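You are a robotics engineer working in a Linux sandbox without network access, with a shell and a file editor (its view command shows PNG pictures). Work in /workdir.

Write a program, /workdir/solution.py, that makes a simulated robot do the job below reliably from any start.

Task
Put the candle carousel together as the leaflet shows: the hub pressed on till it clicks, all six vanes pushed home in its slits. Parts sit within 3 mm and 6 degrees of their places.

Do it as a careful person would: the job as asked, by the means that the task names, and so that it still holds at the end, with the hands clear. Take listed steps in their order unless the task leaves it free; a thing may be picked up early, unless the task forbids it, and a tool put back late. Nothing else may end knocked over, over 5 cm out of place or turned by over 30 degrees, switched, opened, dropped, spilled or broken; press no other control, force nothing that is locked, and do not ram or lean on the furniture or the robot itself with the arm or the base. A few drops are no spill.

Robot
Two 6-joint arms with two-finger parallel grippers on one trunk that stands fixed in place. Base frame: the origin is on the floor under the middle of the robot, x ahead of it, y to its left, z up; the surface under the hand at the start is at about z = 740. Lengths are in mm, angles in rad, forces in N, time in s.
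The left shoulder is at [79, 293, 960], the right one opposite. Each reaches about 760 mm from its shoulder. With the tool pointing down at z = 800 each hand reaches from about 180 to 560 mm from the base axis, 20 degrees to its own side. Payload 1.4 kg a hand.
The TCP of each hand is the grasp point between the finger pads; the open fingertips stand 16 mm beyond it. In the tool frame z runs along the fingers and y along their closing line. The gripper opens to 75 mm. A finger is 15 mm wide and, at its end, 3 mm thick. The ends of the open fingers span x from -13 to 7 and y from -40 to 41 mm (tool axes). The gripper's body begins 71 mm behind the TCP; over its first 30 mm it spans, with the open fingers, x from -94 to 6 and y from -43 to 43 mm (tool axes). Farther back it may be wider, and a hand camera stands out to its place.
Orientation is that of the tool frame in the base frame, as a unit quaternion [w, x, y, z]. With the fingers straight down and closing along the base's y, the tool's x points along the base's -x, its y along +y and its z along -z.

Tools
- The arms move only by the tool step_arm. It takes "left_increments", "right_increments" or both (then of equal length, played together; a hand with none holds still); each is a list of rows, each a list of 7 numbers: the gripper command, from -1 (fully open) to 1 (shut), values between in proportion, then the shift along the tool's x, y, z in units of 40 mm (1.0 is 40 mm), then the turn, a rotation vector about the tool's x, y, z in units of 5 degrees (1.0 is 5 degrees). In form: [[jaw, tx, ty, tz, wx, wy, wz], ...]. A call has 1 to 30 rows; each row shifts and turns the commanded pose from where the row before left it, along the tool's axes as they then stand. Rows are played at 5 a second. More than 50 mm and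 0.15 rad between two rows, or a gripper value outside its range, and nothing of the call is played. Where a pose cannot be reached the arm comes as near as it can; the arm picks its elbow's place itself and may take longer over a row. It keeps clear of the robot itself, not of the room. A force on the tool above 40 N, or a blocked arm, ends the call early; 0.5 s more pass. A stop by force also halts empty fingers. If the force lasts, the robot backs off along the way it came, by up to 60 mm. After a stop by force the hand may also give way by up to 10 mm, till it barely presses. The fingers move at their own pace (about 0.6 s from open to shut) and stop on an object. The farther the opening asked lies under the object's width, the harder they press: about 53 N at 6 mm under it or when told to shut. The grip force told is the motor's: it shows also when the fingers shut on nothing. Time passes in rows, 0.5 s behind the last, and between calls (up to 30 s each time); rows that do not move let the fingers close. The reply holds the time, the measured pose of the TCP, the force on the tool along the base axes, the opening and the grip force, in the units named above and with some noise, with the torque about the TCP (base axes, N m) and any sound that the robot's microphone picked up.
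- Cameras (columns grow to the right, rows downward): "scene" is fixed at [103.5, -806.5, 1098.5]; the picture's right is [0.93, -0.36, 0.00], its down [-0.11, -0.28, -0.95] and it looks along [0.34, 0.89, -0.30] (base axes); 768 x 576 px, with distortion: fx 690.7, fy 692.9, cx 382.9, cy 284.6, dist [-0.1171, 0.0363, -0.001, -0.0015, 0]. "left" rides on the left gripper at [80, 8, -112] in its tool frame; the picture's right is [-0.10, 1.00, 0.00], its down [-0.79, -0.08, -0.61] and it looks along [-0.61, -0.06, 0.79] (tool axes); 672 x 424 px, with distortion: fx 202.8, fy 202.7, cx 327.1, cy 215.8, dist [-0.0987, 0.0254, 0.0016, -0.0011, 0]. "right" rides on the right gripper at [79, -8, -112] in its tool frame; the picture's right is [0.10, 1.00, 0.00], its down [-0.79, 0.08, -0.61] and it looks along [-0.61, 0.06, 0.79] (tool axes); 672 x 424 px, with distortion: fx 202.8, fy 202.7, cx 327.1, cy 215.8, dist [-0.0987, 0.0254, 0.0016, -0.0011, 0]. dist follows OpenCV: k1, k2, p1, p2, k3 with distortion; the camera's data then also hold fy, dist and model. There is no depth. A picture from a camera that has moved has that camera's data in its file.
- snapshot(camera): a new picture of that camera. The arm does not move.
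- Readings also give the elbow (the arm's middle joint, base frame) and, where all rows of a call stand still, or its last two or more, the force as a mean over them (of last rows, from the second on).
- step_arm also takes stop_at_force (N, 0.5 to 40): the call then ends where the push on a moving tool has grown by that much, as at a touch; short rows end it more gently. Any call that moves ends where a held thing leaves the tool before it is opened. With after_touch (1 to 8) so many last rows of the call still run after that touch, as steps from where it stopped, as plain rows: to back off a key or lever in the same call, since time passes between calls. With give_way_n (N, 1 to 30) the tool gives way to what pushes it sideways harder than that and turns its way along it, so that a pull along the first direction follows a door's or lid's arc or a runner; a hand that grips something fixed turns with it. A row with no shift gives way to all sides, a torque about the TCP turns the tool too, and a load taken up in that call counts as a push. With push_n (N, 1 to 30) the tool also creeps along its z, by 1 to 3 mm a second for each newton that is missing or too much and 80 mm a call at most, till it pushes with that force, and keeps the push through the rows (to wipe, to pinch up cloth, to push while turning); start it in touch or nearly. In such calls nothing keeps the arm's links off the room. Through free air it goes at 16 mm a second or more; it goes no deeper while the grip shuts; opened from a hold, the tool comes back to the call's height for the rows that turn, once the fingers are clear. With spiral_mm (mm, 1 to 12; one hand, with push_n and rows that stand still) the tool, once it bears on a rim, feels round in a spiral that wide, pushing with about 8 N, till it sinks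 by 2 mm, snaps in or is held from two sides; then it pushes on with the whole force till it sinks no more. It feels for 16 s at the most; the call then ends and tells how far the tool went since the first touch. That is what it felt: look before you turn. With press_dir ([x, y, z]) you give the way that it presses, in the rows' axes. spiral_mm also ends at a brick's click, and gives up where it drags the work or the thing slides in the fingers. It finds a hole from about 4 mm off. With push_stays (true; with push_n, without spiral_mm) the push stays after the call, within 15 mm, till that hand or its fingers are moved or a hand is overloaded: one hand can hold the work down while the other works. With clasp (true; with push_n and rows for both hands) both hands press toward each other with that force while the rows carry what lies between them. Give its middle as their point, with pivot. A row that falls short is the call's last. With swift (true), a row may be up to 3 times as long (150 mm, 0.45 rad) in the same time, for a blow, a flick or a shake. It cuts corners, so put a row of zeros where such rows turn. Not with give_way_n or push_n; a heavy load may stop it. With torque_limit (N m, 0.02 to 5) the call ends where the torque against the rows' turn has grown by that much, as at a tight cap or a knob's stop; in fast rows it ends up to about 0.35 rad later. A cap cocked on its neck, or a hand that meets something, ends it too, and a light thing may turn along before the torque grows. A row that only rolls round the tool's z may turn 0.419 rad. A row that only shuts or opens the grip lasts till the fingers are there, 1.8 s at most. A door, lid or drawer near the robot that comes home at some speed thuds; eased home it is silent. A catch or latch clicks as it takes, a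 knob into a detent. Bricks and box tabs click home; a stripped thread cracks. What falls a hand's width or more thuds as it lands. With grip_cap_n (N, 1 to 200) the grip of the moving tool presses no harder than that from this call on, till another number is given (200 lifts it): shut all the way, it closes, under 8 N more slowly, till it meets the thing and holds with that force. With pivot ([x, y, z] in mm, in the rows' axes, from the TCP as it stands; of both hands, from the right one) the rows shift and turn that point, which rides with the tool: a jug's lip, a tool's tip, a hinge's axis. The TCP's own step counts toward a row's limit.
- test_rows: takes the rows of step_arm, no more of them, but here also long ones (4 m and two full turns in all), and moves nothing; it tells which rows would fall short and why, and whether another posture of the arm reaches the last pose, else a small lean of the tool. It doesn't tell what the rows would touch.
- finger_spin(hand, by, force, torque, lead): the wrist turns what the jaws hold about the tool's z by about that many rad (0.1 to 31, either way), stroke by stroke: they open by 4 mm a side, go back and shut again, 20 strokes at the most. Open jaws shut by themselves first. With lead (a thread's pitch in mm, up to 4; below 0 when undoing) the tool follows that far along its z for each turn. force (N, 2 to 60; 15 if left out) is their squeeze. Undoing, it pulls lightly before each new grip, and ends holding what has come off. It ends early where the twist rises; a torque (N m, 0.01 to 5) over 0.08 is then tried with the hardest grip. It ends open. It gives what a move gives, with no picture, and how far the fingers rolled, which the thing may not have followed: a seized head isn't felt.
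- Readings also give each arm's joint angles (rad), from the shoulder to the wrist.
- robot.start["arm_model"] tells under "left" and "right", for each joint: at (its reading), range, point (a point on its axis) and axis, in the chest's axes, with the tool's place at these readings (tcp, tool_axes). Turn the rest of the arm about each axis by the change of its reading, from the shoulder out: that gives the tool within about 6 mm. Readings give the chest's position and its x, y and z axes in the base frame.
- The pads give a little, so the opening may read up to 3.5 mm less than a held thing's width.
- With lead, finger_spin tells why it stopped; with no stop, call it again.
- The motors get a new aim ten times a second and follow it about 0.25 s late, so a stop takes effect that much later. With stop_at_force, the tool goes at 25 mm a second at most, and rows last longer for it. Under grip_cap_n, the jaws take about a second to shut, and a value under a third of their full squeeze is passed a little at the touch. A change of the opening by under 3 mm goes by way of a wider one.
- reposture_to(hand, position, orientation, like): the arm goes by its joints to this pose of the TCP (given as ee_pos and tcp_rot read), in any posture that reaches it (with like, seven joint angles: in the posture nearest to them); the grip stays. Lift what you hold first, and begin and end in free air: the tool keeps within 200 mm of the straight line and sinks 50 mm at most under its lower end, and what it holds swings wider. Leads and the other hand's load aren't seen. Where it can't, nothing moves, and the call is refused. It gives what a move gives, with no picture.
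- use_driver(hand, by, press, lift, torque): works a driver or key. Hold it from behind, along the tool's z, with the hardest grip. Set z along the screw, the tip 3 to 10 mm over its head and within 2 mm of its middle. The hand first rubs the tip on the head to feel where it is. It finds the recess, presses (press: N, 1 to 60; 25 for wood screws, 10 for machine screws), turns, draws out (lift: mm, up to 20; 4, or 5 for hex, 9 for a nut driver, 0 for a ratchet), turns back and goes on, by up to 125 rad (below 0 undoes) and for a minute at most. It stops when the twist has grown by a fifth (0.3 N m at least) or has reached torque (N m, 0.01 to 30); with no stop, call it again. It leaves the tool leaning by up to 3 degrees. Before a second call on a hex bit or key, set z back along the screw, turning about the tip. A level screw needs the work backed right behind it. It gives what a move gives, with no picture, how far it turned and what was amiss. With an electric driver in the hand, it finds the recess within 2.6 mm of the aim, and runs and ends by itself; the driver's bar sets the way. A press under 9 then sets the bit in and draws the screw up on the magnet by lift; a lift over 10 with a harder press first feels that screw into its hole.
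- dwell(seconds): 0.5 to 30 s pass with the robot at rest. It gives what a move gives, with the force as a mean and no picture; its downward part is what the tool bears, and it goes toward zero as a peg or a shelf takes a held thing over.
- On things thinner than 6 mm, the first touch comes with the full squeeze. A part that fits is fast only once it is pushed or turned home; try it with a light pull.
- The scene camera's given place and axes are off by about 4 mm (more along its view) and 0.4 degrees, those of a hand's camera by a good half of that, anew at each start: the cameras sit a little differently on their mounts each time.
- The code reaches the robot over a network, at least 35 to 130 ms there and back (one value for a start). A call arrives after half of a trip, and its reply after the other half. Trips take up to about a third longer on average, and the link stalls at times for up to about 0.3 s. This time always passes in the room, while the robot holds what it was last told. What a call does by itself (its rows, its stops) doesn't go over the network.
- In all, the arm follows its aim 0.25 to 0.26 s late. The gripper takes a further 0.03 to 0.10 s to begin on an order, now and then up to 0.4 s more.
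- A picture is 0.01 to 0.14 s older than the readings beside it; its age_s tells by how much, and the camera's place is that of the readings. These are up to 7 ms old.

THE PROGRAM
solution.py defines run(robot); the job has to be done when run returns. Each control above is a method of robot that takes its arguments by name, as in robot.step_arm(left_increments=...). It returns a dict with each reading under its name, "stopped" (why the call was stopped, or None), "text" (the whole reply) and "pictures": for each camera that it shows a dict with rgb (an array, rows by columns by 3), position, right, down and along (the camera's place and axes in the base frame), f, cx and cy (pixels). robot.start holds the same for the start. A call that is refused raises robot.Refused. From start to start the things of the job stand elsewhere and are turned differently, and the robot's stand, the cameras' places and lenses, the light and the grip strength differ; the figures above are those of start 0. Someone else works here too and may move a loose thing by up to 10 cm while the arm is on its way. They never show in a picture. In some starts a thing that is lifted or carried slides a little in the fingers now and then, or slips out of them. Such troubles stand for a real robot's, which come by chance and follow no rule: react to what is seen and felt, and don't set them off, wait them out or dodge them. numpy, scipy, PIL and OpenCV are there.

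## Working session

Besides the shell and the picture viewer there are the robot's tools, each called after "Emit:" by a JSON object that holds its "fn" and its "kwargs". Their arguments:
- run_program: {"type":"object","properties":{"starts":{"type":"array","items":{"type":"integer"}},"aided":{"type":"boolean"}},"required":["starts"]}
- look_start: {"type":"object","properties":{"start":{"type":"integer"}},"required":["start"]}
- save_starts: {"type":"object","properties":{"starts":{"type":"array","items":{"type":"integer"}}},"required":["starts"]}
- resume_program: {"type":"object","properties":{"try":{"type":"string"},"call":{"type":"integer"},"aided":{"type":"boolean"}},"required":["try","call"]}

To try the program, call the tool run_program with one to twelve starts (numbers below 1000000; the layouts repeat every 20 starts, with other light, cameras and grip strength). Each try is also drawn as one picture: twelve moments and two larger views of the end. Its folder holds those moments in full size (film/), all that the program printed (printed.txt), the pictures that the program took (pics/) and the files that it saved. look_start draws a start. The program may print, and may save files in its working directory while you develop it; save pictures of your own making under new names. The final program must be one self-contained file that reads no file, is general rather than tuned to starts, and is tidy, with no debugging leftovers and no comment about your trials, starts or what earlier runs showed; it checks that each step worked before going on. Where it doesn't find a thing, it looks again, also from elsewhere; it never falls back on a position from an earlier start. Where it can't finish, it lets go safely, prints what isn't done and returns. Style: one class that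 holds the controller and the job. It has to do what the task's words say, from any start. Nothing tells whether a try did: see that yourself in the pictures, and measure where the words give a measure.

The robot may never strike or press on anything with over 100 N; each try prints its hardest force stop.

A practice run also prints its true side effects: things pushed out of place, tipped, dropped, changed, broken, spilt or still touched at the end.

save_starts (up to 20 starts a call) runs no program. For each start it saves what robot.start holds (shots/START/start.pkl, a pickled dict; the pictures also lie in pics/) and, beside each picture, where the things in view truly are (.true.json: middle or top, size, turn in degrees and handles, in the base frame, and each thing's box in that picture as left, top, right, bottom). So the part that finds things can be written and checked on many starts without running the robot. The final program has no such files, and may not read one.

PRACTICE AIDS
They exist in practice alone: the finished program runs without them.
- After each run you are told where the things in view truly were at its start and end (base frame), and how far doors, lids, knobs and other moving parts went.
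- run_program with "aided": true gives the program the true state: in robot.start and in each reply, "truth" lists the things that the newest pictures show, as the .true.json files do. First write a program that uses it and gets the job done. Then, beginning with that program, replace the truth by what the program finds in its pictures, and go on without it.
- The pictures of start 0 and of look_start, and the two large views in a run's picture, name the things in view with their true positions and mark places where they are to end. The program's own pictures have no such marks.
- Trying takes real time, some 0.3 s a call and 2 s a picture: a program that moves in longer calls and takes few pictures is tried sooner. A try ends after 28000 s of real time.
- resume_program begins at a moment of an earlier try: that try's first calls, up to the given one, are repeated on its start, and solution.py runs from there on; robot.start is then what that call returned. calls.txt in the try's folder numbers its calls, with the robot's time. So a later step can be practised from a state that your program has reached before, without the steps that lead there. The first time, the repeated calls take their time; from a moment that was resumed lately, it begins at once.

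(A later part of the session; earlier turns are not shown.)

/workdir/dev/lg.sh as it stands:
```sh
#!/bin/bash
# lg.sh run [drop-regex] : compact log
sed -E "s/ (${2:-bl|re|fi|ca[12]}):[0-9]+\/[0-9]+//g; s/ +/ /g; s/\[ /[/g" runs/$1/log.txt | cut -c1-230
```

Emit:
{"fn": "run_program", "kwargs": {"starts": [100,101,102,103,104,105,106,107,108,109,110,111], "aided": true}}

```text
start 100: the program ran to its end; ended at 1295 s after 803 calls; force stops 0; side effects: none; picture: runs/016_start100/film.png
truly, at the start (base frame, mm): carousel base middle [414.0, 26.0, 758.0], turned -96.0 degrees; tree spindle middle [408.0, 312.0, 834.0], turned -98.0 degrees; carousel arch middle [482.0, 261.0, 824.0], turned -98.0 degrees; finial middle [296.0, 232.0, 773.0], turned -98.0 degrees; small candle middle [312.0, 346.0, 780.0], turned -98.0 degrees; small candle middle [304.0, 289.0, 780.0], turned -98.0 degrees; carousel vane middle [355.0, -182.0, 762.0], turned -99.0 degrees; carousel vane middle [332.0, -288.0, 762.0], turned -102.0 degrees; carousel vane middle [417.0, -194.0, 762.0], turned -101.0 degrees; carousel vane middle [398.0, -301.0, 762.0], turned -98.0 degrees; carousel vane middle [478.0, -206.0, 762.0], turned -103.0 degrees; carousel vane middle [460.0, -313.0, 762.0], turned -100.0 degrees; slotted hub middle [381.0, 225.0, 774.0], turned -98.0 degrees; vane rest middle [406.0, -250.0, 750.0], turned -101.0 degrees; carousel parts block middle [388.0, 274.0, 751.0], turned -98.0 degrees; candle carousel leaflet middle [724.0, -43.0, 873.0], turned -98.0 degrees
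truly, at the end (base frame, mm): carousel base middle [414.0, 26.0, 758.0], turned -96.0 degrees; tree spindle middle [412.0, 26.0, 835.0], turned 129.0 degrees; carousel arch middle [412.0, 26.0, 824.0], turned 84.0 degrees; finial middle [408.0, 25.0, 946.0], turned -96.0 degrees; small candle middle [350.0, 33.0, 794.0], turned 143.0 degrees; small candle middle [477.0, 19.0, 794.0], turned -146.0 degrees; carousel vane middle [357.0, 19.0, 918.0], turned -173.0 degrees; carousel vane middle [462.0, 33.0, 921.0], turned 7.0 degrees; carousel vane middle [376.0, 68.0, 918.0], turned 126.0 degrees; carousel vane middle [442.0, -17.0, 920.0], turned -53.0 degrees; carousel vane middle [429.0, 75.0, 920.0], turned 67.0 degrees; carousel vane middle [388.0, -24.0, 918.0], turned -113.0 degrees; slotted hub middle [409.0, 26.0, 923.0], turned 129.0 degrees; carousel parts block middle [388.0, 274.0, 751.0], turned -98.0 degrees; vane rest middle [406.0, -250.0, 750.0], turned -101.0 degrees
Not done: vane 6.
calls 803 sim 1295.3 real 2726

start 101: the program ran to its end; ended at 1405 s after 851 calls; force stops 0; side effects: none; picture: runs/016_start101/film.png
truly, at the start (base frame, mm): carousel base middle [466.0, 33.0, 758.0], turned -108.0 degrees; tree spindle middle [393.0, 345.0, 834.0], turned -77.0 degrees; carousel arch middle [480.0, 324.0, 824.0], turned -77.0 degrees; finial middle [317.0, 231.0, 773.0], turned -77.0 degrees; small candle middle [291.0, 343.0, 780.0], turned -77.0 degrees; small candle middle [304.0, 287.0, 780.0], turned -77.0 degrees; carousel vane middle [385.0, -170.0, 762.0], turned -111.0 degrees; carousel vane middle [341.0, -269.0, 762.0], turned -114.0 degrees; carousel vane middle [442.0, -194.0, 762.0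], turned -113.0 degrees; carousel vane middle [403.0, -294.0, 762.0], turned -110.0 degrees; carousel vane middle [500.0, -218.0, 762.0], turned -115.0 degrees; carousel vane middle [461.0, -318.0, 762.0], turned -112.0 degrees; slotted hub middle [398.0, 254.0, 774.0], turned -77.0 degrees; vane rest middle [421.0, -246.0, 750.0], turned -113.0 degrees; carousel parts block middle [387.0, 303.0, 751.0], turned -77.0 degrees
truly, at the end (base frame, mm): carousel base middle [461.0, 32.0, 758.0], turned -108.0 degrees; tree spindle middle [464.0, 31.0, 835.0], turned 124.0 degrees; carousel arch middle [464.0, 31.0, 824.0], turned -108.0 degrees; finial middle [583.0, -25.0, 749.0], turned 90.0 degrees; small candle middle [400.0, 52.0, 794.0], turned 137.0 degrees; small candle middle [522.0, 13.0, 794.0], turned -103.0 degrees; carousel vane middle [414.0, 29.0, 921.0], turned -180.0 degrees; carousel vane middle [525.0, 31.0, 913.0], turned -1.0 degrees; carousel vane middle [440.0, 75.0, 921.0], turned 121.0 degrees; carousel vane middle [496.0, -15.0, 917.0], turned -59.0 degrees; carousel vane middle [494.0, 78.0, 919.0], turned 61.0 degrees; carousel vane middle [440.0, -19.0, 918.0], turned -121.0 degrees; slotted hub middle [468.0, 30.0, 923.0], turned 123.0 degrees; carousel parts block middle [387.0, 303.0, 751.0], turned -77.0 degrees; vane rest middle [421.0, -246.0, 750.0], turned -113.0 degrees
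Looking again: the finial is not where it was.
Looking again: the finial is not where it was.
Looking again: the finial is not where it was.
Looking again: the finial is not where it was.
Looking again: the finial is not where it was.
The carousel is together.
calls 851 sim 1404.7 real 2821

start 102: the program ran to its end; ended at 1024 s after 642 calls; force stops 0; side effects: none; picture: runs/016_start102/film.png
truly, at the start (base frame, mm): carousel base middle [429.0, 68.0, 758.0], turned -79.0 degrees; tree spindle middle [500.0, 349.0, 834.0], turned -96.0 degrees; carousel arch middle [575.0, 301.0, 824.0], turned -96.0 degrees; finial middle [390.0, 265.0, 773.0], turned -96.0 degrees; small candle middle [402.0, 380.0, 780.0], turned -96.0 degrees; small candle middle [396.0, 323.0, 780.0], turned -96.0 degrees; carousel vane middle [383.0, -172.0, 762.0], turned -115.0 degrees; carousel vane middle [332.0, -267.0, 762.0], turned -118.0 degrees; carousel vane middle [439.0, -200.0, 762.0], turned -117.0 degrees; carousel vane middle [392.0, -297.0, 762.0], turned -114.0 degrees; carousel vane middle [494.0, -229.0, 762.0], turned -119.0 degrees; carousel vane middle [447.0, -326.0, 762.0], turned -116.0 degrees; slotted hub middle [475.0, 261.0, 774.0], turned -96.0 degrees; carousel parts block middle [481.0, 311.0, 751.0], turned -96.0 degrees; vane rest middle [413.0, -251.0, 750.0], turned -117.0 degrees; candle carousel leaflet middle [749.0, 94.0, 873.0], turned -83.0 degrees
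truly, at the end (base frame, mm): carousel base middle [429.0, 68.0, 758.0], turned -79.0 degrees; tree spindle middle [433.0, 69.0, 835.0], turned 112.0 degrees; carousel arch middle [432.0, 68.0, 824.0], turned -79.0 degrees; finial middle [390.0, 265.0, 773.0], turned -96.0 degrees; small candle middle [367.0, 55.0, 794.0], turned 161.0 degrees; small candle middle [492.0, 80.0, 794.0], turned 121.0 degrees; carousel vane middle [385.0, 78.0, 922.0], turned 170.0 degrees; carousel vane middle [490.0, 60.0, 917.0], turned -11.0 degrees; carousel vane middle [420.0, 125.0, 914.0], turned 105.0 degrees; carousel vane middle [456.0, 19.0, 919.0], turned -71.0 degrees; carousel vane middle [473.0, 111.0, 916.0], turned 49.0 degrees; carousel vane middle [402.0, 27.0, 920.0], turned -132.0 degrees; slotted hub middle [438.0, 69.0, 923.0], turned 112.0 degrees; vane rest middle [413.0, -251.0, 750.0], turned -117.0 degrees; carousel parts block middle [481.0, 311.0, 751.0], turned -96.0 degrees
Looking again: the right arm was stopped: out of reach.
Looking again: the right arm was stopped: out of reach.
Looking again: the left arm was stopped: out of reach.
Looking again: the left arm was stopped: out of reach.
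Looking again: the left arm was stopped: out of reach.
Looking again: the left arm was stopped: out of reach.
Looking again: the left arm was stopped: out of reach.
Looking again: the left arm was stopped: out of reach.
Looking again: the left arm was stopped: out of reach.
Looking again: the left arm was stopped: out of reach.
Looking again: the left arm was stopped: out of reach.
Looking again: the left arm was stopped: out of reach.
Looking again: the left arm was stopped: out of reach.
Not done: vane 2, vane 3, vane 5, vane 6, finial.
calls 642 sim 1023.8 real 2160

start 103: the program ran to its end; ended at 1237 s after 768 calls; force stops 0; side effects: none; picture: runs/016_start103/film.png
truly, at the start (base frame, mm): carousel base middle [449.0, 48.0, 758.0], turned -81.0 degrees; tree spindle middle [393.0, 324.0, 834.0], turned -80.0 degrees; carousel arch middle [479.0, 299.0, 824.0], turned -80.0 degrees; finial middle [312.0, 212.0, 773.0], turned -80.0 degrees; small candle middle [291.0, 325.0, 780.0], turned -80.0 degrees; small candle middle [301.0, 269.0, 780.0], turned -80.0 degrees; carousel vane middle [414.0, -162.0, 762.0], turned -102.0 degrees; carousel vane middle [385.0, -266.0, 762.0], turned -105.0 degrees; carousel vane middle [474.0, -177.0, 762.0], turned -104.0 degrees; carousel vane middle [450.0, -282.0, 762.0], turned -101.0 degrees; carousel vane middle [535.0, -193.0, 762.0], turned -106.0 degrees; carousel vane middle [510.0, -298.0, 762.0], turned -103.0 degrees; slotted hub middle [394.0, 233.0, 774.0], turned -80.0 degrees; carousel parts block middle [385.0, 282.0, 751.0], turned -80.0 degrees; vane rest middle [460.0, -232.0, 750.0], turned -104.0 degrees
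truly, at the end (base frame, mm): carousel base middle [449.0, 48.0, 758.0], turned -81.0 degrees; tree spindle middle [448.0, 48.0, 835.0], turned 120.0 degrees; carousel arch middle [449.0, 48.0, 824.0], turned -81.0 degrees; finial middle [448.0, 47.0, 946.0], turned -60.0 degrees; small candle middle [386.0, 38.0, 794.0], turned 175.0 degrees; small candle middle [512.0, 58.0, 794.0], turned -110.0 degrees; carousel vane middle [395.0, 49.0, 919.0], turned 178.0 degrees; carousel vane middle [501.0, 46.0, 920.0], turned -2.0 degrees; carousel vane middle [423.0, 94.0, 920.0], turned 118.0 degrees; carousel vane middle [474.0, 1.0, 919.0], turned -62.0 degrees; carousel vane middle [476.0, 93.0, 920.0], turned 58.0 degrees; carousel vane middle [421.0, 2.0, 919.0], turned -122.0 degrees; slotted hub middle [448.0, 47.0, 923.0], turned 120.0 degrees; carousel parts block middle [385.0, 282.0, 751.0], turned -80.0 degrees; vane rest middle [460.0, -232.0, 750.0], turned -104.0 degrees
Not done: vane 4.
calls 768 sim 1237.1 real 2547

start 104: the program ran to its end; ended at 1517 s after 840 calls; force stops 0; side effects: none; picture: runs/016_start104/film.png
truly, at the start (base frame, mm): carousel base middle [442.0, 80.0, 758.0], turned -90.0 degrees; tree spindle middle [428.0, 332.0, 834.0], turned -96.0 degrees; carousel arch middle [503.0, 285.0, 824.0], turned -96.0 degrees; finial middle [319.0, 248.0, 773.0], turned -96.0 degrees; small candle middle [330.0, 362.0, 780.0], turned -96.0 degrees; small candle middle [325.0, 306.0, 780.0], turned -96.0 degrees; carousel vane middle [363.0, -82.0, 762.0], turned -98.0 degrees; carousel vane middle [343.0, -188.0, 762.0], turned -101.0 degrees; carousel vane middle [425.0, -92.0, 762.0], turned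 -100.0 degrees; carousel vane middle [409.0, -199.0, 762.0], turned -97.0 degrees; carousel vane middle [487.0, -103.0, 762.0], turned -102.0 degrees; carousel vane middle [471.0, -209.0, 762.0], turned -99.0 degrees; slotted hub middle [404.0, 244.0, 774.0], turned -96.0 degrees; carousel parts block middle [409.0, 294.0, 751.0], turned -96.0 degrees; vane rest middle [416.0, -148.0, 750.0], turned -100.0 degrees
truly, at the end (base frame, mm): carousel base middle [442.0, 80.0, 758.0], turned -90.0 degrees; tree spindle middle [442.0, 80.0, 835.0], turned 125.0 degrees; carousel arch middle [442.0, 81.0, 824.0], turned 90.0 degrees; finial middle [443.0, 80.0, 946.0], turned -85.0 degrees; small candle middle [378.0, 80.0, 794.0], turned 155.0 degrees; small candle middle [506.0, 81.0, 794.0], turned 101.0 degrees; carousel vane middle [390.0, 77.0, 920.0], turned -178.0 degrees; carousel vane middle [496.0, 83.0, 919.0], turned 2.0 degrees; carousel vane middle [468.0, 130.0, 768.0], turned 63.0 degrees; carousel vane middle [472.0, 35.0, 919.0], turned -58.0 degrees; carousel vane middle [467.0, 128.0, 919.0], turned 62.0 degrees; carousel vane middle [419.0, 33.0, 919.0], turned -118.0 degrees; slotted hub middle [443.0, 80.0, 923.0], turned 125.0 degrees; carousel parts block middle [409.0, 294.0, 751.0], turned -96.0 degrees; vane rest middle [416.0, -148.0, 750.0], turned -100.0 degrees
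Looking again: the vane 2 is not where it was.
Looking again: the vane 2 is not where it was.
Looking again: the vane 2 is not where it was.
Looking again: the right arm was stopped: out of reach.
Looking again: the vane 2 is not where it was.
Looking again: the vane 2 is not where it was.
Looking again: the vane 2 is not where it was.
Not done: vane 2, vane 5.
calls 840 sim 1516.9 real 3089

start 105: the program ran to its end; ended at 1300 s after 779 calls; force stops 0; side effects: none; picture: runs/016_start105/film.png
truly, at the start (base frame, mm): carousel base middle [398.0, 73.0, 758.0], turned -129.0 degrees; tree spindle middle [442.0, 361.0, 834.0], turned -79.0 degrees; carousel arch middle [528.0, 337.0, 824.0], turned -79.0 degrees; finial middle [361.0, 249.0, 773.0], turned -79.0 degrees; small candle middle [340.0, 363.0, 780.0], turned -79.0 degrees; small candle middle [350.0, 306.0, 780.0], turned -79.0 degrees; carousel vane middle [468.0, -126.0, 762.0], turned -97.0 degrees; carousel vane middle [449.0, -232.0, 762.0], turned -100.0 degrees; carousel vane middle [530.0, -136.0, 762.0], turned -99.0 degrees; carousel vane middle [515.0, -243.0, 762.0], turned -96.0 degrees; carousel vane middle [592.0, -145.0, 762.0], turned -101.0 degrees; carousel vane middle [577.0, -252.0, 762.0], turned -98.0 degrees; slotted hub middle [444.0, 270.0, 774.0], turned -79.0 degrees; carousel parts block middle [434.0, 319.0, 751.0], turned -79.0 degrees; vane rest middle [521.0, -191.0, 750.0], turned -99.0 degrees
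truly, at the end (base frame, mm): carousel base middle [398.0, 73.0, 758.0], turned -129.0 degrees; tree spindle middle [401.0, 70.0, 835.0], turned 134.0 degrees; carousel arch middle [400.0, 71.0, 824.0], turned 51.0 degrees; finial middle [404.0, 67.0, 946.0], turned -107.0 degrees; small candle middle [349.0, 113.0, 794.0], turned -113.0 degrees; small candle middle [448.0, 33.0, 794.0], turned 1.0 degrees; carousel vane middle [351.0, 56.0, 920.0], turned -168.0 degrees; carousel vane middle [455.0, 80.0, 918.0], turned 12.0 degrees; carousel vane middle [367.0, 106.0, 921.0], turned 132.0 degrees; carousel vane middle [439.0, 29.0, 917.0], turned -48.0 degrees; carousel vane middle [419.0, 119.0, 920.0], turned 72.0 degrees; carousel vane middle [388.0, 17.0, 918.0], turned -108.0 degrees; slotted hub middle [403.0, 68.0, 923.0], turned 135.0 degrees; carousel parts block middle [434.0, 319.0, 751.0], turned -79.0 degrees; vane rest middle [521.0, -191.0, 750.0], turned -99.0 degrees
Looking again: the right arm was stopped: out of reach.
The carousel is together.
calls 779 sim 1300.0 real 2751

start 106: the program ran to its end; ended at 1147 s after 730 calls; force stops 0; side effects: none; picture: runs/016_start106/film.png
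truly, at the start (base frame, mm): carousel base middle [426.0, 52.0, 758.0], turned -85.0 degrees; tree spindle middle [464.0, 325.0, 834.0], turned -81.0 degrees; carousel arch middle [549.0, 299.0, 824.0], turned -81.0 degrees; finial middle [380.0, 215.0, 773.0], turned -81.0 degrees; small candle middle [362.0, 329.0, 780.0], turned -81.0 degrees; small candle middle [371.0, 273.0, 780.0], turned -81.0 degrees; carousel vane middle [382.0, -140.0, 762.0], turned -95.0 degrees; carousel vane middle [367.0, -247.0, 762.0], turned -98.0 degrees; carousel vane middle [444.0, -147.0, 762.0], turned -97.0 degrees; carousel vane middle [433.0, -255.0, 762.0], turned -94.0 degrees; carousel vane middle [506.0, -155.0, 762.0], turned -99.0 degrees; carousel vane middle [496.0, -262.0, 762.0], turned -96.0 degrees; slotted hub middle [463.0, 234.0, 774.0], turned -81.0 degrees; carousel parts block middle [455.0, 284.0, 751.0], turned -81.0 degrees; vane rest middle [437.0, -203.0, 750.0], turned -97.0 degrees
truly, at the end (base frame, mm): carousel base middle [426.0, 52.0, 758.0], turned -84.0 degrees; tree spindle middle [426.0, 52.0, 835.0], turned 127.0 degrees; carousel arch middle [426.0, 52.0, 824.0], turned -84.0 degrees; finial middle [425.0, 52.0, 946.0], turned -113.0 degrees; small candle middle [363.0, 46.0, 794.0], turned -84.0 degrees; small candle middle [490.0, 58.0, 794.0], turned -144.0 degrees; carousel vane middle [373.0, 47.0, 919.0], turned -175.0 degrees; carousel vane middle [478.0, 57.0, 920.0], turned 5.0 degrees; carousel vane middle [395.0, 95.0, 919.0], turned 125.0 degrees; carousel vane middle [457.0, 9.0, 920.0], turned -55.0 degrees; carousel vane middle [447.0, 100.0, 920.0], turned 65.0 degrees; carousel vane middle [404.0, 4.0, 919.0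], turned -115.0 degrees; slotted hub middle [426.0, 52.0, 923.0], turned 127.0 degrees; carousel parts block middle [455.0, 284.0, 751.0], turned -81.0 degrees; vane rest middle [437.0, -203.0, 750.0], turned -97.0 degrees
The carousel is together.
calls 730 sim 1147.3 real 2475

start 107: the program ran to its end; ended at 1381 s after 902 calls; force stops 0; side effects: none; picture: runs/016_start107/film.png
truly, at the start (base frame, mm): carousel base middle [445.0, 57.0, 758.0], turned -100.0 degrees; tree spindle middle [466.0, 341.0, 834.0], turned -76.0 degrees; carousel arch middle [553.0, 322.0, 824.0], turned -76.0 degrees; finial middle [391.0, 225.0, 773.0], turned -76.0 degrees; small candle middle [364.0, 337.0, 780.0], turned -76.0 degrees; small candle middle [377.0, 282.0, 780.0], turned -76.0 degrees; carousel vane middle [360.0, -199.0, 762.0], turned -58.0 degrees; carousel vane middle [412.0, -294.0, 762.0], turned -61.0 degrees; carousel vane middle [414.0, -168.0, 762.0], turned -60.0 degrees; carousel vane middle [470.0, -260.0, 762.0], turned -57.0 degrees; carousel vane middle [468.0, -136.0, 762.0], turned -62.0 degrees; carousel vane middle [524.0, -228.0, 762.0], turned -59.0 degrees; slotted hub middle [472.0, 250.0, 774.0], turned -76.0 degrees; carousel parts block middle [461.0, 299.0, 751.0], turned -76.0 degrees; vane rest middle [442.0, -216.0, 750.0], turned -60.0 degrees
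truly, at the end (base frame, mm): carousel base middle [445.0, 57.0, 758.0], turned -100.0 degrees; tree spindle middle [445.0, 57.0, 835.0], turned -180.0 degrees; carousel arch middle [445.0, 57.0, 824.0], turned -100.0 degrees; finial middle [445.0, 56.0, 946.0], turned -90.0 degrees; small candle middle [382.0, 68.0, 794.0], turned -89.0 degrees; small candle middle [508.0, 46.0, 794.0], turned -146.0 degrees; carousel vane middle [392.0, 58.0, 919.0], turned 177.0 degrees; carousel vane middle [498.0, 54.0, 919.0], turned -3.0 degrees; carousel vane middle [420.0, 103.0, 920.0], turned 117.0 degrees; carousel vane middle [470.0, 9.0, 919.0], turned -63.0 degrees; carousel vane middle [473.0, 102.0, 919.0], turned 57.0 degrees; carousel vane middle [417.0, 11.0, 919.0], turned -123.0 degrees; slotted hub middle [445.0, 56.0, 923.0], turned 180.0 degrees; carousel parts block middle [461.0, 299.0, 751.0], turned -76.0 degrees; vane rest middle [442.0, -216.0, 750.0], turned -60.0 degrees
Not done: vane 3.
calls 902 sim 1381.0 real 2894

start 108: the program ran to its end; ended at 1726 s after 1080 calls; force stops 0; side effects: none; picture: runs/016_start108/film.png
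truly, at the start (base frame, mm): carousel base middle [402.0, 20.0, 758.0], turned -102.0 degrees; tree spindle middle [434.0, 331.0, 834.0], turned -70.0 degrees; carousel arch middle [522.0, 321.0, 824.0], turned -70.0 degrees; finial middle [371.0, 208.0, 773.0], turned -70.0 degrees; small candle middle [333.0, 317.0, 780.0], turned -70.0 degrees; small candle middle [352.0, 263.0, 780.0], turned -70.0 degrees; carousel vane middle [391.0, -172.0, 762.0], turned -110.0 degrees; carousel vane middle [348.0, -272.0, 762.0], turned -113.0 degrees; carousel vane middle [449.0, -196.0, 762.0], turned -112.0 degrees; carousel vane middle [410.0, -297.0, 762.0], turned -109.0 degrees; carousel vane middle [507.0, -219.0, 762.0], turned -114.0 degrees; carousel vane middle [468.0, -320.0, 762.0], turned -111.0 degrees; slotted hub middle [450.0, 242.0, 774.0], turned -70.0 degrees; vane rest middle [428.0, -248.0, 750.0], turned -112.0 degrees; carousel parts block middle [433.0, 289.0, 751.0], turned -70.0 degrees; candle carousel leaflet middle [735.0, -2.0, 873.0], turned -83.0 degrees
truly, at the end (base frame, mm): carousel base middle [390.0, -2.0, 758.0], turned -96.0 degrees; tree spindle middle [390.0, -1.0, 835.0], turned 134.0 degrees; carousel arch middle [390.0, -1.0, 824.0], turned -96.0 degrees; finial middle [390.0, 0.0, 946.0], turned -100.0 degrees; small candle middle [327.0, 6.0, 794.0], turned -90.0 degrees; small candle middle [454.0, -9.0, 794.0], turned -131.0 degrees; carousel vane middle [338.0, -11.0, 919.0], turned -169.0 degrees; carousel vane middle [443.0, 10.0, 919.0], turned 11.0 degrees; carousel vane middle [355.0, 39.0, 919.0], turned 131.0 degrees; carousel vane middle [426.0, -40.0, 919.0], turned -49.0 degrees; carousel vane middle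 [407.0, 50.0, 919.0], turned 71.0 degrees; carousel vane middle [374.0, -51.0, 920.0], turned -109.0 degrees; slotted hub middle [390.0, -1.0, 923.0], turned 134.0 degrees; carousel parts block middle [433.0, 289.0, 751.0], turned -70.0 degrees; vane rest middle [428.0, -248.0, 750.0], turned -112.0 degrees
Looking again: the base is not where it was.
Not done: vane 1, vane 3, vane 4, vane 5.
calls 1080 sim 1725.9 real 3477

start 109: the program ran to its end; ended at 1197 s after 713 calls; force stops 0; side effects: none; picture: runs/016_start109/film.png
truly, at the start (base frame, mm): carousel base middle [391.0, 34.0, 758.0], turned -100.0 degrees; tree spindle middle [404.0, 350.0, 834.0], turned -57.0 degrees; carousel arch middle [493.0, 361.0, 824.0], turned -57.0 degrees; finial middle [372.0, 216.0, 773.0], turned -57.0 degrees; small candle middle [309.0, 312.0, 780.0], turned -57.0 degrees; small candle middle [340.0, 265.0, 780.0], turned -57.0 degrees; carousel vane middle [407.0, -181.0, 762.0], turned -95.0 degrees; carousel vane middle [391.0, -288.0, 762.0], turned -98.0 degrees; carousel vane middle [469.0, -189.0, 762.0], turned -97.0 degrees; carousel vane middle [457.0, -297.0, 762.0], turned -94.0 degrees; carousel vane middle [531.0, -197.0, 762.0], turned -99.0 degrees; carousel vane middle [519.0, -305.0, 762.0], turned -96.0 degrees; slotted hub middle [441.0, 267.0, 774.0], turned -57.0 degrees; vane rest middle [462.0, -245.0, 750.0], turned -97.0 degrees; carousel parts block middle [413.0, 309.0, 751.0], turned -57.0 degrees
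truly, at the end (base frame, mm): carousel base middle [391.0, 34.0, 758.0], turned -100.0 degrees; tree spindle middle [391.0, 34.0, 835.0], turned -171.0 degrees; carousel arch middle [391.0, 34.0, 824.0], turned -100.0 degrees; finial middle [391.0, 33.0, 946.0], turned -82.0 degrees; small candle middle [328.0, 45.0, 794.0], turned -50.0 degrees; small candle middle [454.0, 23.0, 794.0], turned -121.0 degrees; carousel vane middle [338.0, 27.0, 919.0], turned -174.0 degrees; carousel vane middle [444.0, 40.0, 919.0], turned 6.0 degrees; carousel vane middle [359.0, 76.0, 919.0], turned 126.0 degrees; carousel vane middle [423.0, -9.0, 919.0], turned -54.0 degrees; carousel vane middle [412.0, 83.0, 920.0], turned 66.0 degrees; carousel vane middle [370.0, -15.0, 919.0], turned -114.0 degrees; slotted hub middle [391.0, 34.0, 923.0], turned -111.0 degrees; carousel parts block middle [413.0, 309.0, 751.0], turned -57.0 degrees; vane rest middle [462.0, -245.0, 750.0], turned -97.0 degrees
The carousel is together.
calls 713 sim 1196.5 real 2543

start 110: the program ran to its end; ended at 1170 s after 698 calls; force stops 0; side effects: none; picture: runs/016_start110/film.png
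truly, at the start (base frame, mm): carousel base middle [464.0, 46.0, 758.0], turned -80.0 degrees; tree spindle middle [517.0, 333.0, 834.0], turned -106.0 degrees; carousel arch middle [583.0, 273.0, 824.0], turned -106.0 degrees; finial middle [395.0, 269.0, 773.0], turned -106.0 degrees; small candle middle [426.0, 379.0, 780.0], turned -106.0 degrees; small candle middle [410.0, 325.0, 780.0], turned -106.0 degrees; carousel vane middle [306.0, -152.0, 762.0], turned -104.0 degrees; carousel vane middle [275.0, -256.0, 762.0], turned -107.0 degrees; carousel vane middle [367.0, -169.0, 762.0], turned -106.0 degrees; carousel vane middle [340.0, -274.0, 762.0], turned -103.0 degrees; carousel vane middle [427.0, -186.0, 762.0], turned -108.0 degrees; carousel vane middle [400.0, -291.0, 762.0], turned -105.0 degrees; slotted hub middle [478.0, 250.0, 774.0], turned -106.0 degrees; vane rest middle [351.0, -223.0, 750.0], turned -106.0 degrees; carousel parts block middle [491.0, 299.0, 751.0], turned -106.0 degrees; candle carousel leaflet middle [706.0, -81.0, 873.0], turned -90.0 degrees
truly, at the end (base frame, mm): carousel base middle [464.0, 46.0, 758.0], turned -80.0 degrees; tree spindle middle [464.0, 45.0, 835.0], turned 128.0 degrees; carousel arch middle [464.0, 45.0, 824.0], turned -80.0 degrees; finial middle [464.0, 44.0, 946.0], turned -142.0 degrees; small candle middle [401.0, 34.0, 794.0], turned -124.0 degrees; small candle middle [527.0, 57.0, 794.0], turned 166.0 degrees; carousel vane middle [411.0, 39.0, 919.0], turned -175.0 degrees; carousel vane middle [517.0, 51.0, 919.0], turned 5.0 degrees; carousel vane middle [432.0, 88.0, 920.0], turned 125.0 degrees; carousel vane middle [495.0, 2.0, 919.0], turned -55.0 degrees; carousel vane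 middle [485.0, 93.0, 920.0], turned 65.0 degrees; carousel vane middle [443.0, -4.0, 919.0], turned -115.0 degrees; slotted hub middle [464.0, 45.0, 923.0], turned 128.0 degrees; vane rest middle [351.0, -223.0, 750.0], turned -106.0 degrees; carousel parts block middle [491.0, 299.0, 751.0], turned -105.0 degrees
Not done: vane 2.
calls 698 sim 1169.7 real 2460

start 111: the program ran to its end; ended at 1437 s after 807 calls; force stops 0; side effects: none; picture: runs/016_start111/film.png
truly, at the start (base frame, mm): carousel base middle [384.0, 45.0, 758.0], turned -92.0 degrees; tree spindle middle [454.0, 332.0, 834.0], turned -124.0 degrees; carousel arch middle [498.0, 255.0, 824.0], turned -124.0 degrees; finial middle [318.0, 309.0, 773.0], turned -124.0 degrees; small candle middle [382.0, 405.0, 780.0], turned -124.0 degrees; small candle middle [350.0, 357.0, 780.0], turned -124.0 degrees; carousel vane middle [326.0, -173.0, 762.0], turned -103.0 degrees; carousel vane middle [295.0, -277.0, 762.0], turned -106.0 degrees; carousel vane middle [386.0, -189.0, 762.0], turned -105.0 degrees; carousel vane middle [360.0, -294.0, 762.0], turned -102.0 degrees; carousel vane middle [446.0, -205.0, 762.0], turned -107.0 degrees; carousel vane middle [420.0, -310.0, 762.0], turned -104.0 degrees; slotted hub middle [392.0, 266.0, 774.0], turned -124.0 degrees; carousel parts block middle [419.0, 308.0, 751.0], turned -124.0 degrees; vane rest middle [371.0, -244.0, 750.0], turned -105.0 degrees; candle carousel leaflet middle [746.0, 28.0, 873.0], turned -95.0 degrees
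truly, at the end (base frame, mm): carousel base middle [382.0, 47.0, 758.0], turned -89.0 degrees; tree spindle middle [382.0, 47.0, 835.0], turned 123.0 degrees; carousel arch middle [382.0, 47.0, 824.0], turned 90.0 degrees; finial middle [382.0, 47.0, 946.0], turned -162.0 degrees; small candle middle [318.0, 46.0, 794.0], turned -171.0 degrees; small candle middle [446.0, 47.0, 794.0], turned 77.0 degrees; carousel vane middle [329.0, 45.0, 919.0], turned -179.0 degrees; carousel vane middle [435.0, 49.0, 919.0], turned 1.0 degrees; carousel vane middle [354.0, 92.0, 919.0], turned 121.0 degrees; carousel vane middle [410.0, 2.0, 920.0], turned -59.0 degrees; carousel vane middle [407.0, 94.0, 919.0], turned 61.0 degrees; carousel vane middle [351.0, 3.0, 768.0], turned -163.0 degrees; slotted hub middle [382.0, 47.0, 923.0], turned 124.0 degrees; vane rest middle [371.0, -244.0, 750.0], turned -105.0 degrees; carousel parts block middle [419.0, 308.0, 751.0], turned -124.0 degrees
Looking again: the vane 6 is not where it was.
Looking again: the vane 6 is not where it was.
Looking again: the vane 6 is not where it was.
Looking again: the vane 6 is not where it was.
Looking again: the vane 6 is not where it was.
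Looking again: the vane 6 is not where it was.
Looking again: the vane 6 is not where it was.
Looking again: the vane 6 is not where it was.
Looking again: the vane 6 is not where it was.
Looking again: the vane 6 is not where it was.
Not done: vane 3, vane 6.
calls 807 sim 1436.8 real 3043
```

```bash
cd /workdir; for s in 100 101 102 103 104 105 106 107 108 109 110 111; do echo "== $s"; grep -E "NOTE|TROUBLE|NOTDONE (sp|ar|ca|hu|fi)" runs/016_start$s/log.txt | sed -E 's/ +/ /g' | cut -c1-260 | awk '!seen[substr($0,index($0,"]"))]++' | head -8; done
```

```text
== 100
[278 t457] NOTE ['heard: snap']
== 101
[257 t434] NOTE ['heard: snap']
[812 t1316] NOTE ['heard: thud']
[816 t1324] TROUBLE the finial is not where it was
== 102
[237 t392] NOTE ['heard: snap']
[385 t637] NOTE ['right hand out of reach, approached as far as the arm can: row 1 (row 1: the arm would meet the other arm; short by 6.0 mm and 0.035 rad)']
[385 t638] TROUBLE the right arm was stopped: out of reach
[625 t994] NOTE ['right hand out of reach, approached as far as the arm can: row 3 (row 3: the arm would meet the other arm; short by 3.0 mm and 0.0 rad)']
[627 t1003] NOTE ['left hand out of reach, approached as far as the arm can: row 3 (row 3: the arm would meet the other arm; short by 7.0 mm and 0.017 rad)']
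[627 t1004] TROUBLE the left arm was stopped: out of reach
[628 t1004] NOTE ['left hand out of reach, approached as far as the arm can: row 1 (row 1: the arm would meet the other arm; short by 4.0 mm and 0.0 rad)']
[632 t1008] NOTE ['left hand out of reach, approached as far as the arm can: row 1 (row 1: the arm would meet the other arm; short by 5.0 mm and 0.0 rad)']
== 103
[235 t392] NOTE ['heard: snap']
== 104
[289 t492] NOTE ['heard: snap']
[574 t983] TROUBLE the vane 2 is not where it was
[664 t1163] NOTE ['right hand out of reach, approached as far as the arm can: row 28 (row 28: the arm would meet the other arm; short by 3.0 mm and 0.052 rad)']
[664 t1171] TROUBLE the right arm was stopped: out of reach
== 105
[241 t429] NOTE ['heard: snap']
[631 t1014] NOTE ['right hand out of reach, approached as far as the arm can: row 15 (row 15: the arm would meet the other arm; short by 24.0 mm and 0.035 rad)']
[631 t1019] TROUBLE the right arm was stopped: out of reach
== 106
[285 t436] NOTE ['heard: snap']
== 107
[299 t455] NOTE ['heard: snap']
== 108
[281 t444] NOTE ['heard: snap']
[896 t1430] TROUBLE the base is not where it was
== 109
[244 t404] NOTE ['heard: snap']
== 110
[236 t405] NOTE ['heard: snap']
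== 111
[295 t463] NOTE ['heard: snap']
[643 t1029] NOTE ['heard: thud']
[648 t1036] TROUBLE the vane 6 is not where it was
```

```bash
cd /workdir; bash dev/lg.sh 016_start111 'bl|re|fi|ca[12]|ba|ar|sp' | awk '/pick vane 6/{p=1} p' | head -32; echo; bash dev/lg.sh 016_start104 'bl|re|fi|ca[12]|ba|ar|sp' | awk -F'[[ ]' '$2>=520 && $2<=576' | head -40
```

```text
[489 t781] ===== pick vane 6 real 1759
[490 t788] travel right [422.8 -325.5 824.5] head 35 lean 0 leeway 0.73
[491 t788] look r va6:60/92 | va6 [-355.1 -47.5 22.1] true[1.6 -0.8 -0.1] tilt0
[492 t791] steer 1 [-0.9 0.7 -0.4] 0.4deg
[493 t791] look r va6:58/92 | va6 [-355.1 -47.5 22.1] true[1.6 -0.8 -0.1] tilt0
[496 t795] steer 3 [-0.7 -0.2 -0.4] 0.2deg
[501 t801] look r va6:52/88 | va6 [-356.8 -47.7 48.9] true[0.2 -0.8 0.1] tilt1
[501 t801] ===== place vane 6 real 1788
[502 t806] travel left [271.7 340.1 1027.3] head 1 lean 16 leeway 0.24
[503 t811] travel right [347.9 -53.5 932.4] head -18 lean 35 leeway 0.61
[504 t811] look r hu:44/75 va5:22/93 va6:70/90 | va6 [-85. 25.3 182.3] true[-0.9 -0.3 0.7] tilt35
[505 t824] travel left [476.1 102.3 1013.2] head -45 lean 20 leeway 0.12
[506 t824] look l hu:82/87 va1:77/73 va2:60/87 va3:60/86 va4:57/90 va5:34/90 va6:17/76 | va6 [-85.3 25.7 182.8] true[-0.6 -0.6 0.2] tilt35
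[507 t827] steer 1 [-0.1 1.2 1.2] 0.1deg
[508 t827] look r hu:63/74 va5:28/93 va6:67/90 | va6 [-65.3 20.1 184.8] true[-1.4 -0.4 0.2] tilt35
[509 t827] look l hu:81/85 va1:64/83 va2:62/88 va3:62/87 va4:57/91 va5:33/91 va6:14/62 | va6 [-65.4 20.1 184.8] true[-1.4 -0.4 0.2] tilt35
[514 t833] steer 5 [0.1 -0.5 -0.1] 0.0deg
[518 t837] push 12.5/0.3 9.5/0.6 6.5/0.5 2.9/0.5 ar[385 48 826]88/2 va[335 42 921]-170/37r53.0 va[439 62 918]10/33r53.0 va[352 92 918]130/38r53.2 va[424 14 922]-46/33r53.0 va[407 105 913]67/37r56.6 va[367 -8 924]-108/35r63.2 hu[38
[519 t837] look r hu:67/71 va1:14/78 va5:32/90 va6:61/89 | va6 [-52.6 14.6 183.2] true[-1. 0.5 0.8] tilt35
[520 t837] look l hu:90/89 va1:59/76 va2:55/89 va3:67/85 va4:56/91 va5:33/91 | va6 [-52.4 15. 183.8] true[-1.1 0.2 0.2] tilt35
[520 t837] ===== finish vane 6 real 1874
[524 t843] push -0.3/1.2 -1.0/0.9 -1.3/0.7 -4.6/1.6@2 ar[386 50 828]88/4 va[336 48 922]-171/39r53.8 va[441 66 917]9/32r52.8 va[355 97 918]130/40r52.5 va[424 17 923]-48/31r53.2 va[410 110 912]67/37r57.0 va[369 -3 924]-108/35r63.2 h
[527 t847] look r hu:86/87 va1:24/83 va3:21/87 va5:51/38 va6:58/58 LOST:va5 | va6 [-50.5 21.7 178.8] true[-6.3 -0.6 -2.8] tilt36
[528 t847] look l hu:92/89 va1:69/76 va2:62/88 va3:66/88 va4:53/92 va5:22/50 va6:19/35 LOST:va6 | va6 [-49.7 21.6 178.9] true[-7. -0.6 -2.9] tilt36
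[528 t847] NOTDONE vane 6 [0.3 0.8 6.3 4. 9. 0.7] ar[384 45 824]88/0 va[331 41 920]-176/35r54.1 va[438 49 919]4/35r53.2 va[355 89 920]124/35r53.3 va[415 0 919]-57/35r54.1 va[411 96 916]61/36r57.2 va[361 -11 916]-113/36r60.9 hu[385
[528 t847] ===== squeeze vane 1 real 1910
[528 t847] before hub[385.0, 45.0, 923.0] -176:r54.1/29 -113:r60.9/36 -57:r54.1/30 4:r53.2/30 61:r57.2/37 124:r53.3/29
[530 t858] travel right [267.9 32.2 921.5] head 49 lean 14 leeway 0.61
[531 t858] look r hu:96/79 va1:24/87 va2:34/91 va3:17/82 va4:33/65 va5:52/31 va6:60/93 LOST:va5 | va1 [-4.8 52.6 180.3] true[-1.1 0.3 -0.3] tilt35
[533 t865] travel left [504.4 64. 913.8] head -97 lean 56 leeway 0.41
[534 t865] look l hu:73/66 va2:31/89 va3:45/82 va4:65/53 va6:12/72 | va1 [-4.7 52.5 180.3] true[-1.2 0.3 -0.3] tilt35
[535 t868] sq r hub[385.0, 45.0, 923.0] -176:r54.1/29 -113:r60.9/36 -57:r54.1/30 4:r53.2/30 61:r57.2/37 124:r53.3/29

[521 t884] look r va1:12/91 va6:64/88 | va6 [291.4 25.1 48.6] true[-1.4 0.9 0.4] tilt0
[521 t884] ===== place vane 6 real 1892
[522 t890] travel right [403.4 -11.8 933.7] head -3 lean 35 leeway 0.73
[523 t890] look r hu:73/72 va1:15/52 va5:28/90 va6:63/89 | va6 [79.1 -27.8 184.2] true[-0.1 -0.2 -0.2] tilt33
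[524 t899] travel left [453.6 197.4 998. ] head -30 lean 65 leeway 0.77
[525 t899] look l hu:83/81 va1:39/77 va2:26/11 va3:49/85 va4:29/84 va6:17/84 LOST:va2 | va6 [79.3 -27.9 184.2] true[0.7 -0.1 -1.2] tilt33
[527 t903] steer 2 [1.2 0.9 -0.2] 0.1deg
[528 t903] look r hu:66/65 va5:39/86 va6:61/90 | va6 [66.2 -16.2 183.5] true[-0.2 0.2 -0.5] tilt33
[529 t903] look l hu:83/79 va1:40/82 va2:27/10 va3:50/88 va4:29/88 va6:12/82 LOST:va2 | va6 [66.3 -16.3 183.6] true[-0.3 0.3 -0.6] tilt33
[531 t907] steer 2 [0.1 -0.8 -0.1] 0.1deg
[535 t911] push 12.8/0.8 10.0/0.5 5.9/0.3 3.6/1.1 ar[444 81 824]90/2 va[395 72 921]-170/35r53.8 va[500 91 917]9/36r53.0 va[484 42 920]-47/34r53.1 va[466 132 918]70/37r54.1 va[429 27 924]-108/33r57.2 hu[448 81 923]132/2
[536 t911] look r hu:62/68 va5:45/88 va6:56/88 | va6 [53.1 -12.6 183.9] true[-0.1 -0.4 0.1] tilt33
[537 t911] look l hu:82/80 va1:44/80 va2:27/13 va3:50/86 va4:30/86 LOST:va2 | va6 [53.1 -12.4 184. ] true[-0.1 0.4 -0. ] tilt33
[537 t911] ===== finish vane 6 real 1962
[541 t918] push -0.9/1.4 -2.0/0.6 -2.6/0.7 -6.8/0.6@2 ar[443 83 826]90/2 va[391 80 920]-174/37r53.3 va[497 93 918]6/34r53.5 va[477 45 921]-52/33r52.6 va[465 135 917]66/35r53.3 va[426 36 923]-108/35r53.1 hu[444 86 923]128/2
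[544 t922] look r hu:84/83 va2:21/13 va3:17/90 va4:13/82 va5:52/81 va6:47/91 LOST:va2 | va6 [49.9 -18.9 180.5] true[0.1 -0.1 -0.5] tilt35
[545 t922] look l hu:79/82 va1:43/79 va2:33/17 va3:51/87 va4:29/89 va6:16/85 LOST:va2 | va6 [49.6 -18.6 180.2] true[0.4 -0.4 -0.2] tilt35
[545 t922] NOTDONE vane 6 [-0. 0.1 -0.3 2.2 3.7 0. ] ar[442 80 824]90/0 va[390 73 920]-174/35r53.5 va[496 86 919]6/36r53.3 va[476 38 920]-52/35r53.4 va[463 129 919]66/36r52.9 va[423 30 920]-112/35r53.9 hu[443 80 923]129/0
[545 t922] ===== squeeze vane 1 real 1990
[545 t922] before hub[443.0, 80.0, 923.0] -174:r53.5/29 -112:r53.9/28 -52:r53.4/29 6:r53.3/30 61:r51.9/15 66:r52.9/29
[547 t932] travel right [323.7 66.3 922.6] head 50 lean 14 leeway 0.44
[548 t932] look r hu:93/81 va1:16/82 va2:54/10 va3:18/91 va4:30/89 va5:57/72 va6:52/91 LOST:va2 | va1 [7. -52. 180.1] true[0. 0. -0.1] tilt35
[550 t940] travel left [557.1 107.6 917.2] head -78 lean 42 leeway 0.36
[551 t940] look l hu:83/84 va1:13/84 va2:12/8 va3:41/87 va4:60/80 va5:25/78 | va1 [6.8 -52.1 180.2] true[0.2 0.1 -0.2] tilt35
[552 t943] sq r hub[443.0, 80.0, 923.0] -174:r53.5/29 -112:r53.9/28 -52:r53.4/29 6:r53.3/30 61:r51.9/15 66:r52.9/29
[553 t944] sq r hub[443.0, 80.0, 923.0] -174:r53.5/29 -112:r53.9/28 -52:r53.4/29 6:r53.3/30 61:r51.9/15 66:r52.9/29
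[553 t944] steer 2 [-0.3 -0.5 -1. ] 0.2deg
[554 t944] look r hu:109/83 va2:47/9 va3:18/91 va4:33/85 va5:70/70 va6:68/91 LOST:va2 | va1 [6.9 -52.1 180.1] true[0.1 0.1 -0.1] tilt35
[555 t947] sq l hub[443.0, 80.0, 923.0] -174:r53.5/29 -112:r53.9/28 -52:r53.4/29 6:r53.3/30 61:r51.9/15 66:r52.9/29
[556 t948] sq l hub[443.0, 80.0, 923.0] -174:r53.5/29 -112:r53.9/28 -52:r53.4/29 6:r53.3/30 61:r51.9/15 66:r52.9/29
[556 t948] steer 2 [-1.3 -0.8 -0.1] 0.3deg
[557 t948] look l hu:95/82 va1:18/88 va2:25/4 va3:54/88 va4:61/78 va5:25/73 LOST:va2 | va1 [6.9 -52.1 180.1] true[0.1 0.1 -0.1] tilt35
[558 t950] sq r hub[446.0, 80.0, 923.0] -174:r54.5/27 -112:r53.9/27 -52:r52.8/30 6:r53.3/32 62:r50.7/15 67:r52.9/31
[559 t952] sq l hub[443.0, 79.0, 923.0] -174:r52.3/28 -112:r52.9/28 -52:r53.4/29 6:r53.5/30 61:r52.8/15 66:r54.2/30
[560 t953] sq r hub[443.0, 79.0, 923.0] -174:r52.3/28 -113:r52.9/28 -53:r53.4/29 6:r53.5/30 61:r52.8/15 66:r54.2/30
[561 t954] sq l hub[443.0, 79.0, 923.0] -174:r52.3/28 -113:r52.9/29 -53:r53.4/30 6:r53.5/30 61:r52.8/15 66:r54.2/30
[562 t955] sq r hub[445.0, 79.0, 923.0] -174:r53.3/28 -113:r53.3/29 -53:r52.8/30 7:r52.5/30 62:r52.0/15 66:r54.2/31
[563 t956] sq l hub[444.0, 79.0, 923.0] -174:r53.3/28 -114:r53.3/29 -54:r52.8/30 7:r53.5/30 62:r52.4/15 66:r53.3/31
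[564 t957] sq r hub[442.0, 79.0, 923.0] -173:r53.5/29 -113:r53.3/30 -53:r52.8/30 7:r52.5/30 61:r54.1/15 67:r52.9/29
[565 t958] sq l hub[442.0, 79.0, 923.0] -174:r52.3/29 -114:r52.9/30 -54:r53.4/30 6:r53.5/29 61:r54.1/15 66:r54.2/29
```

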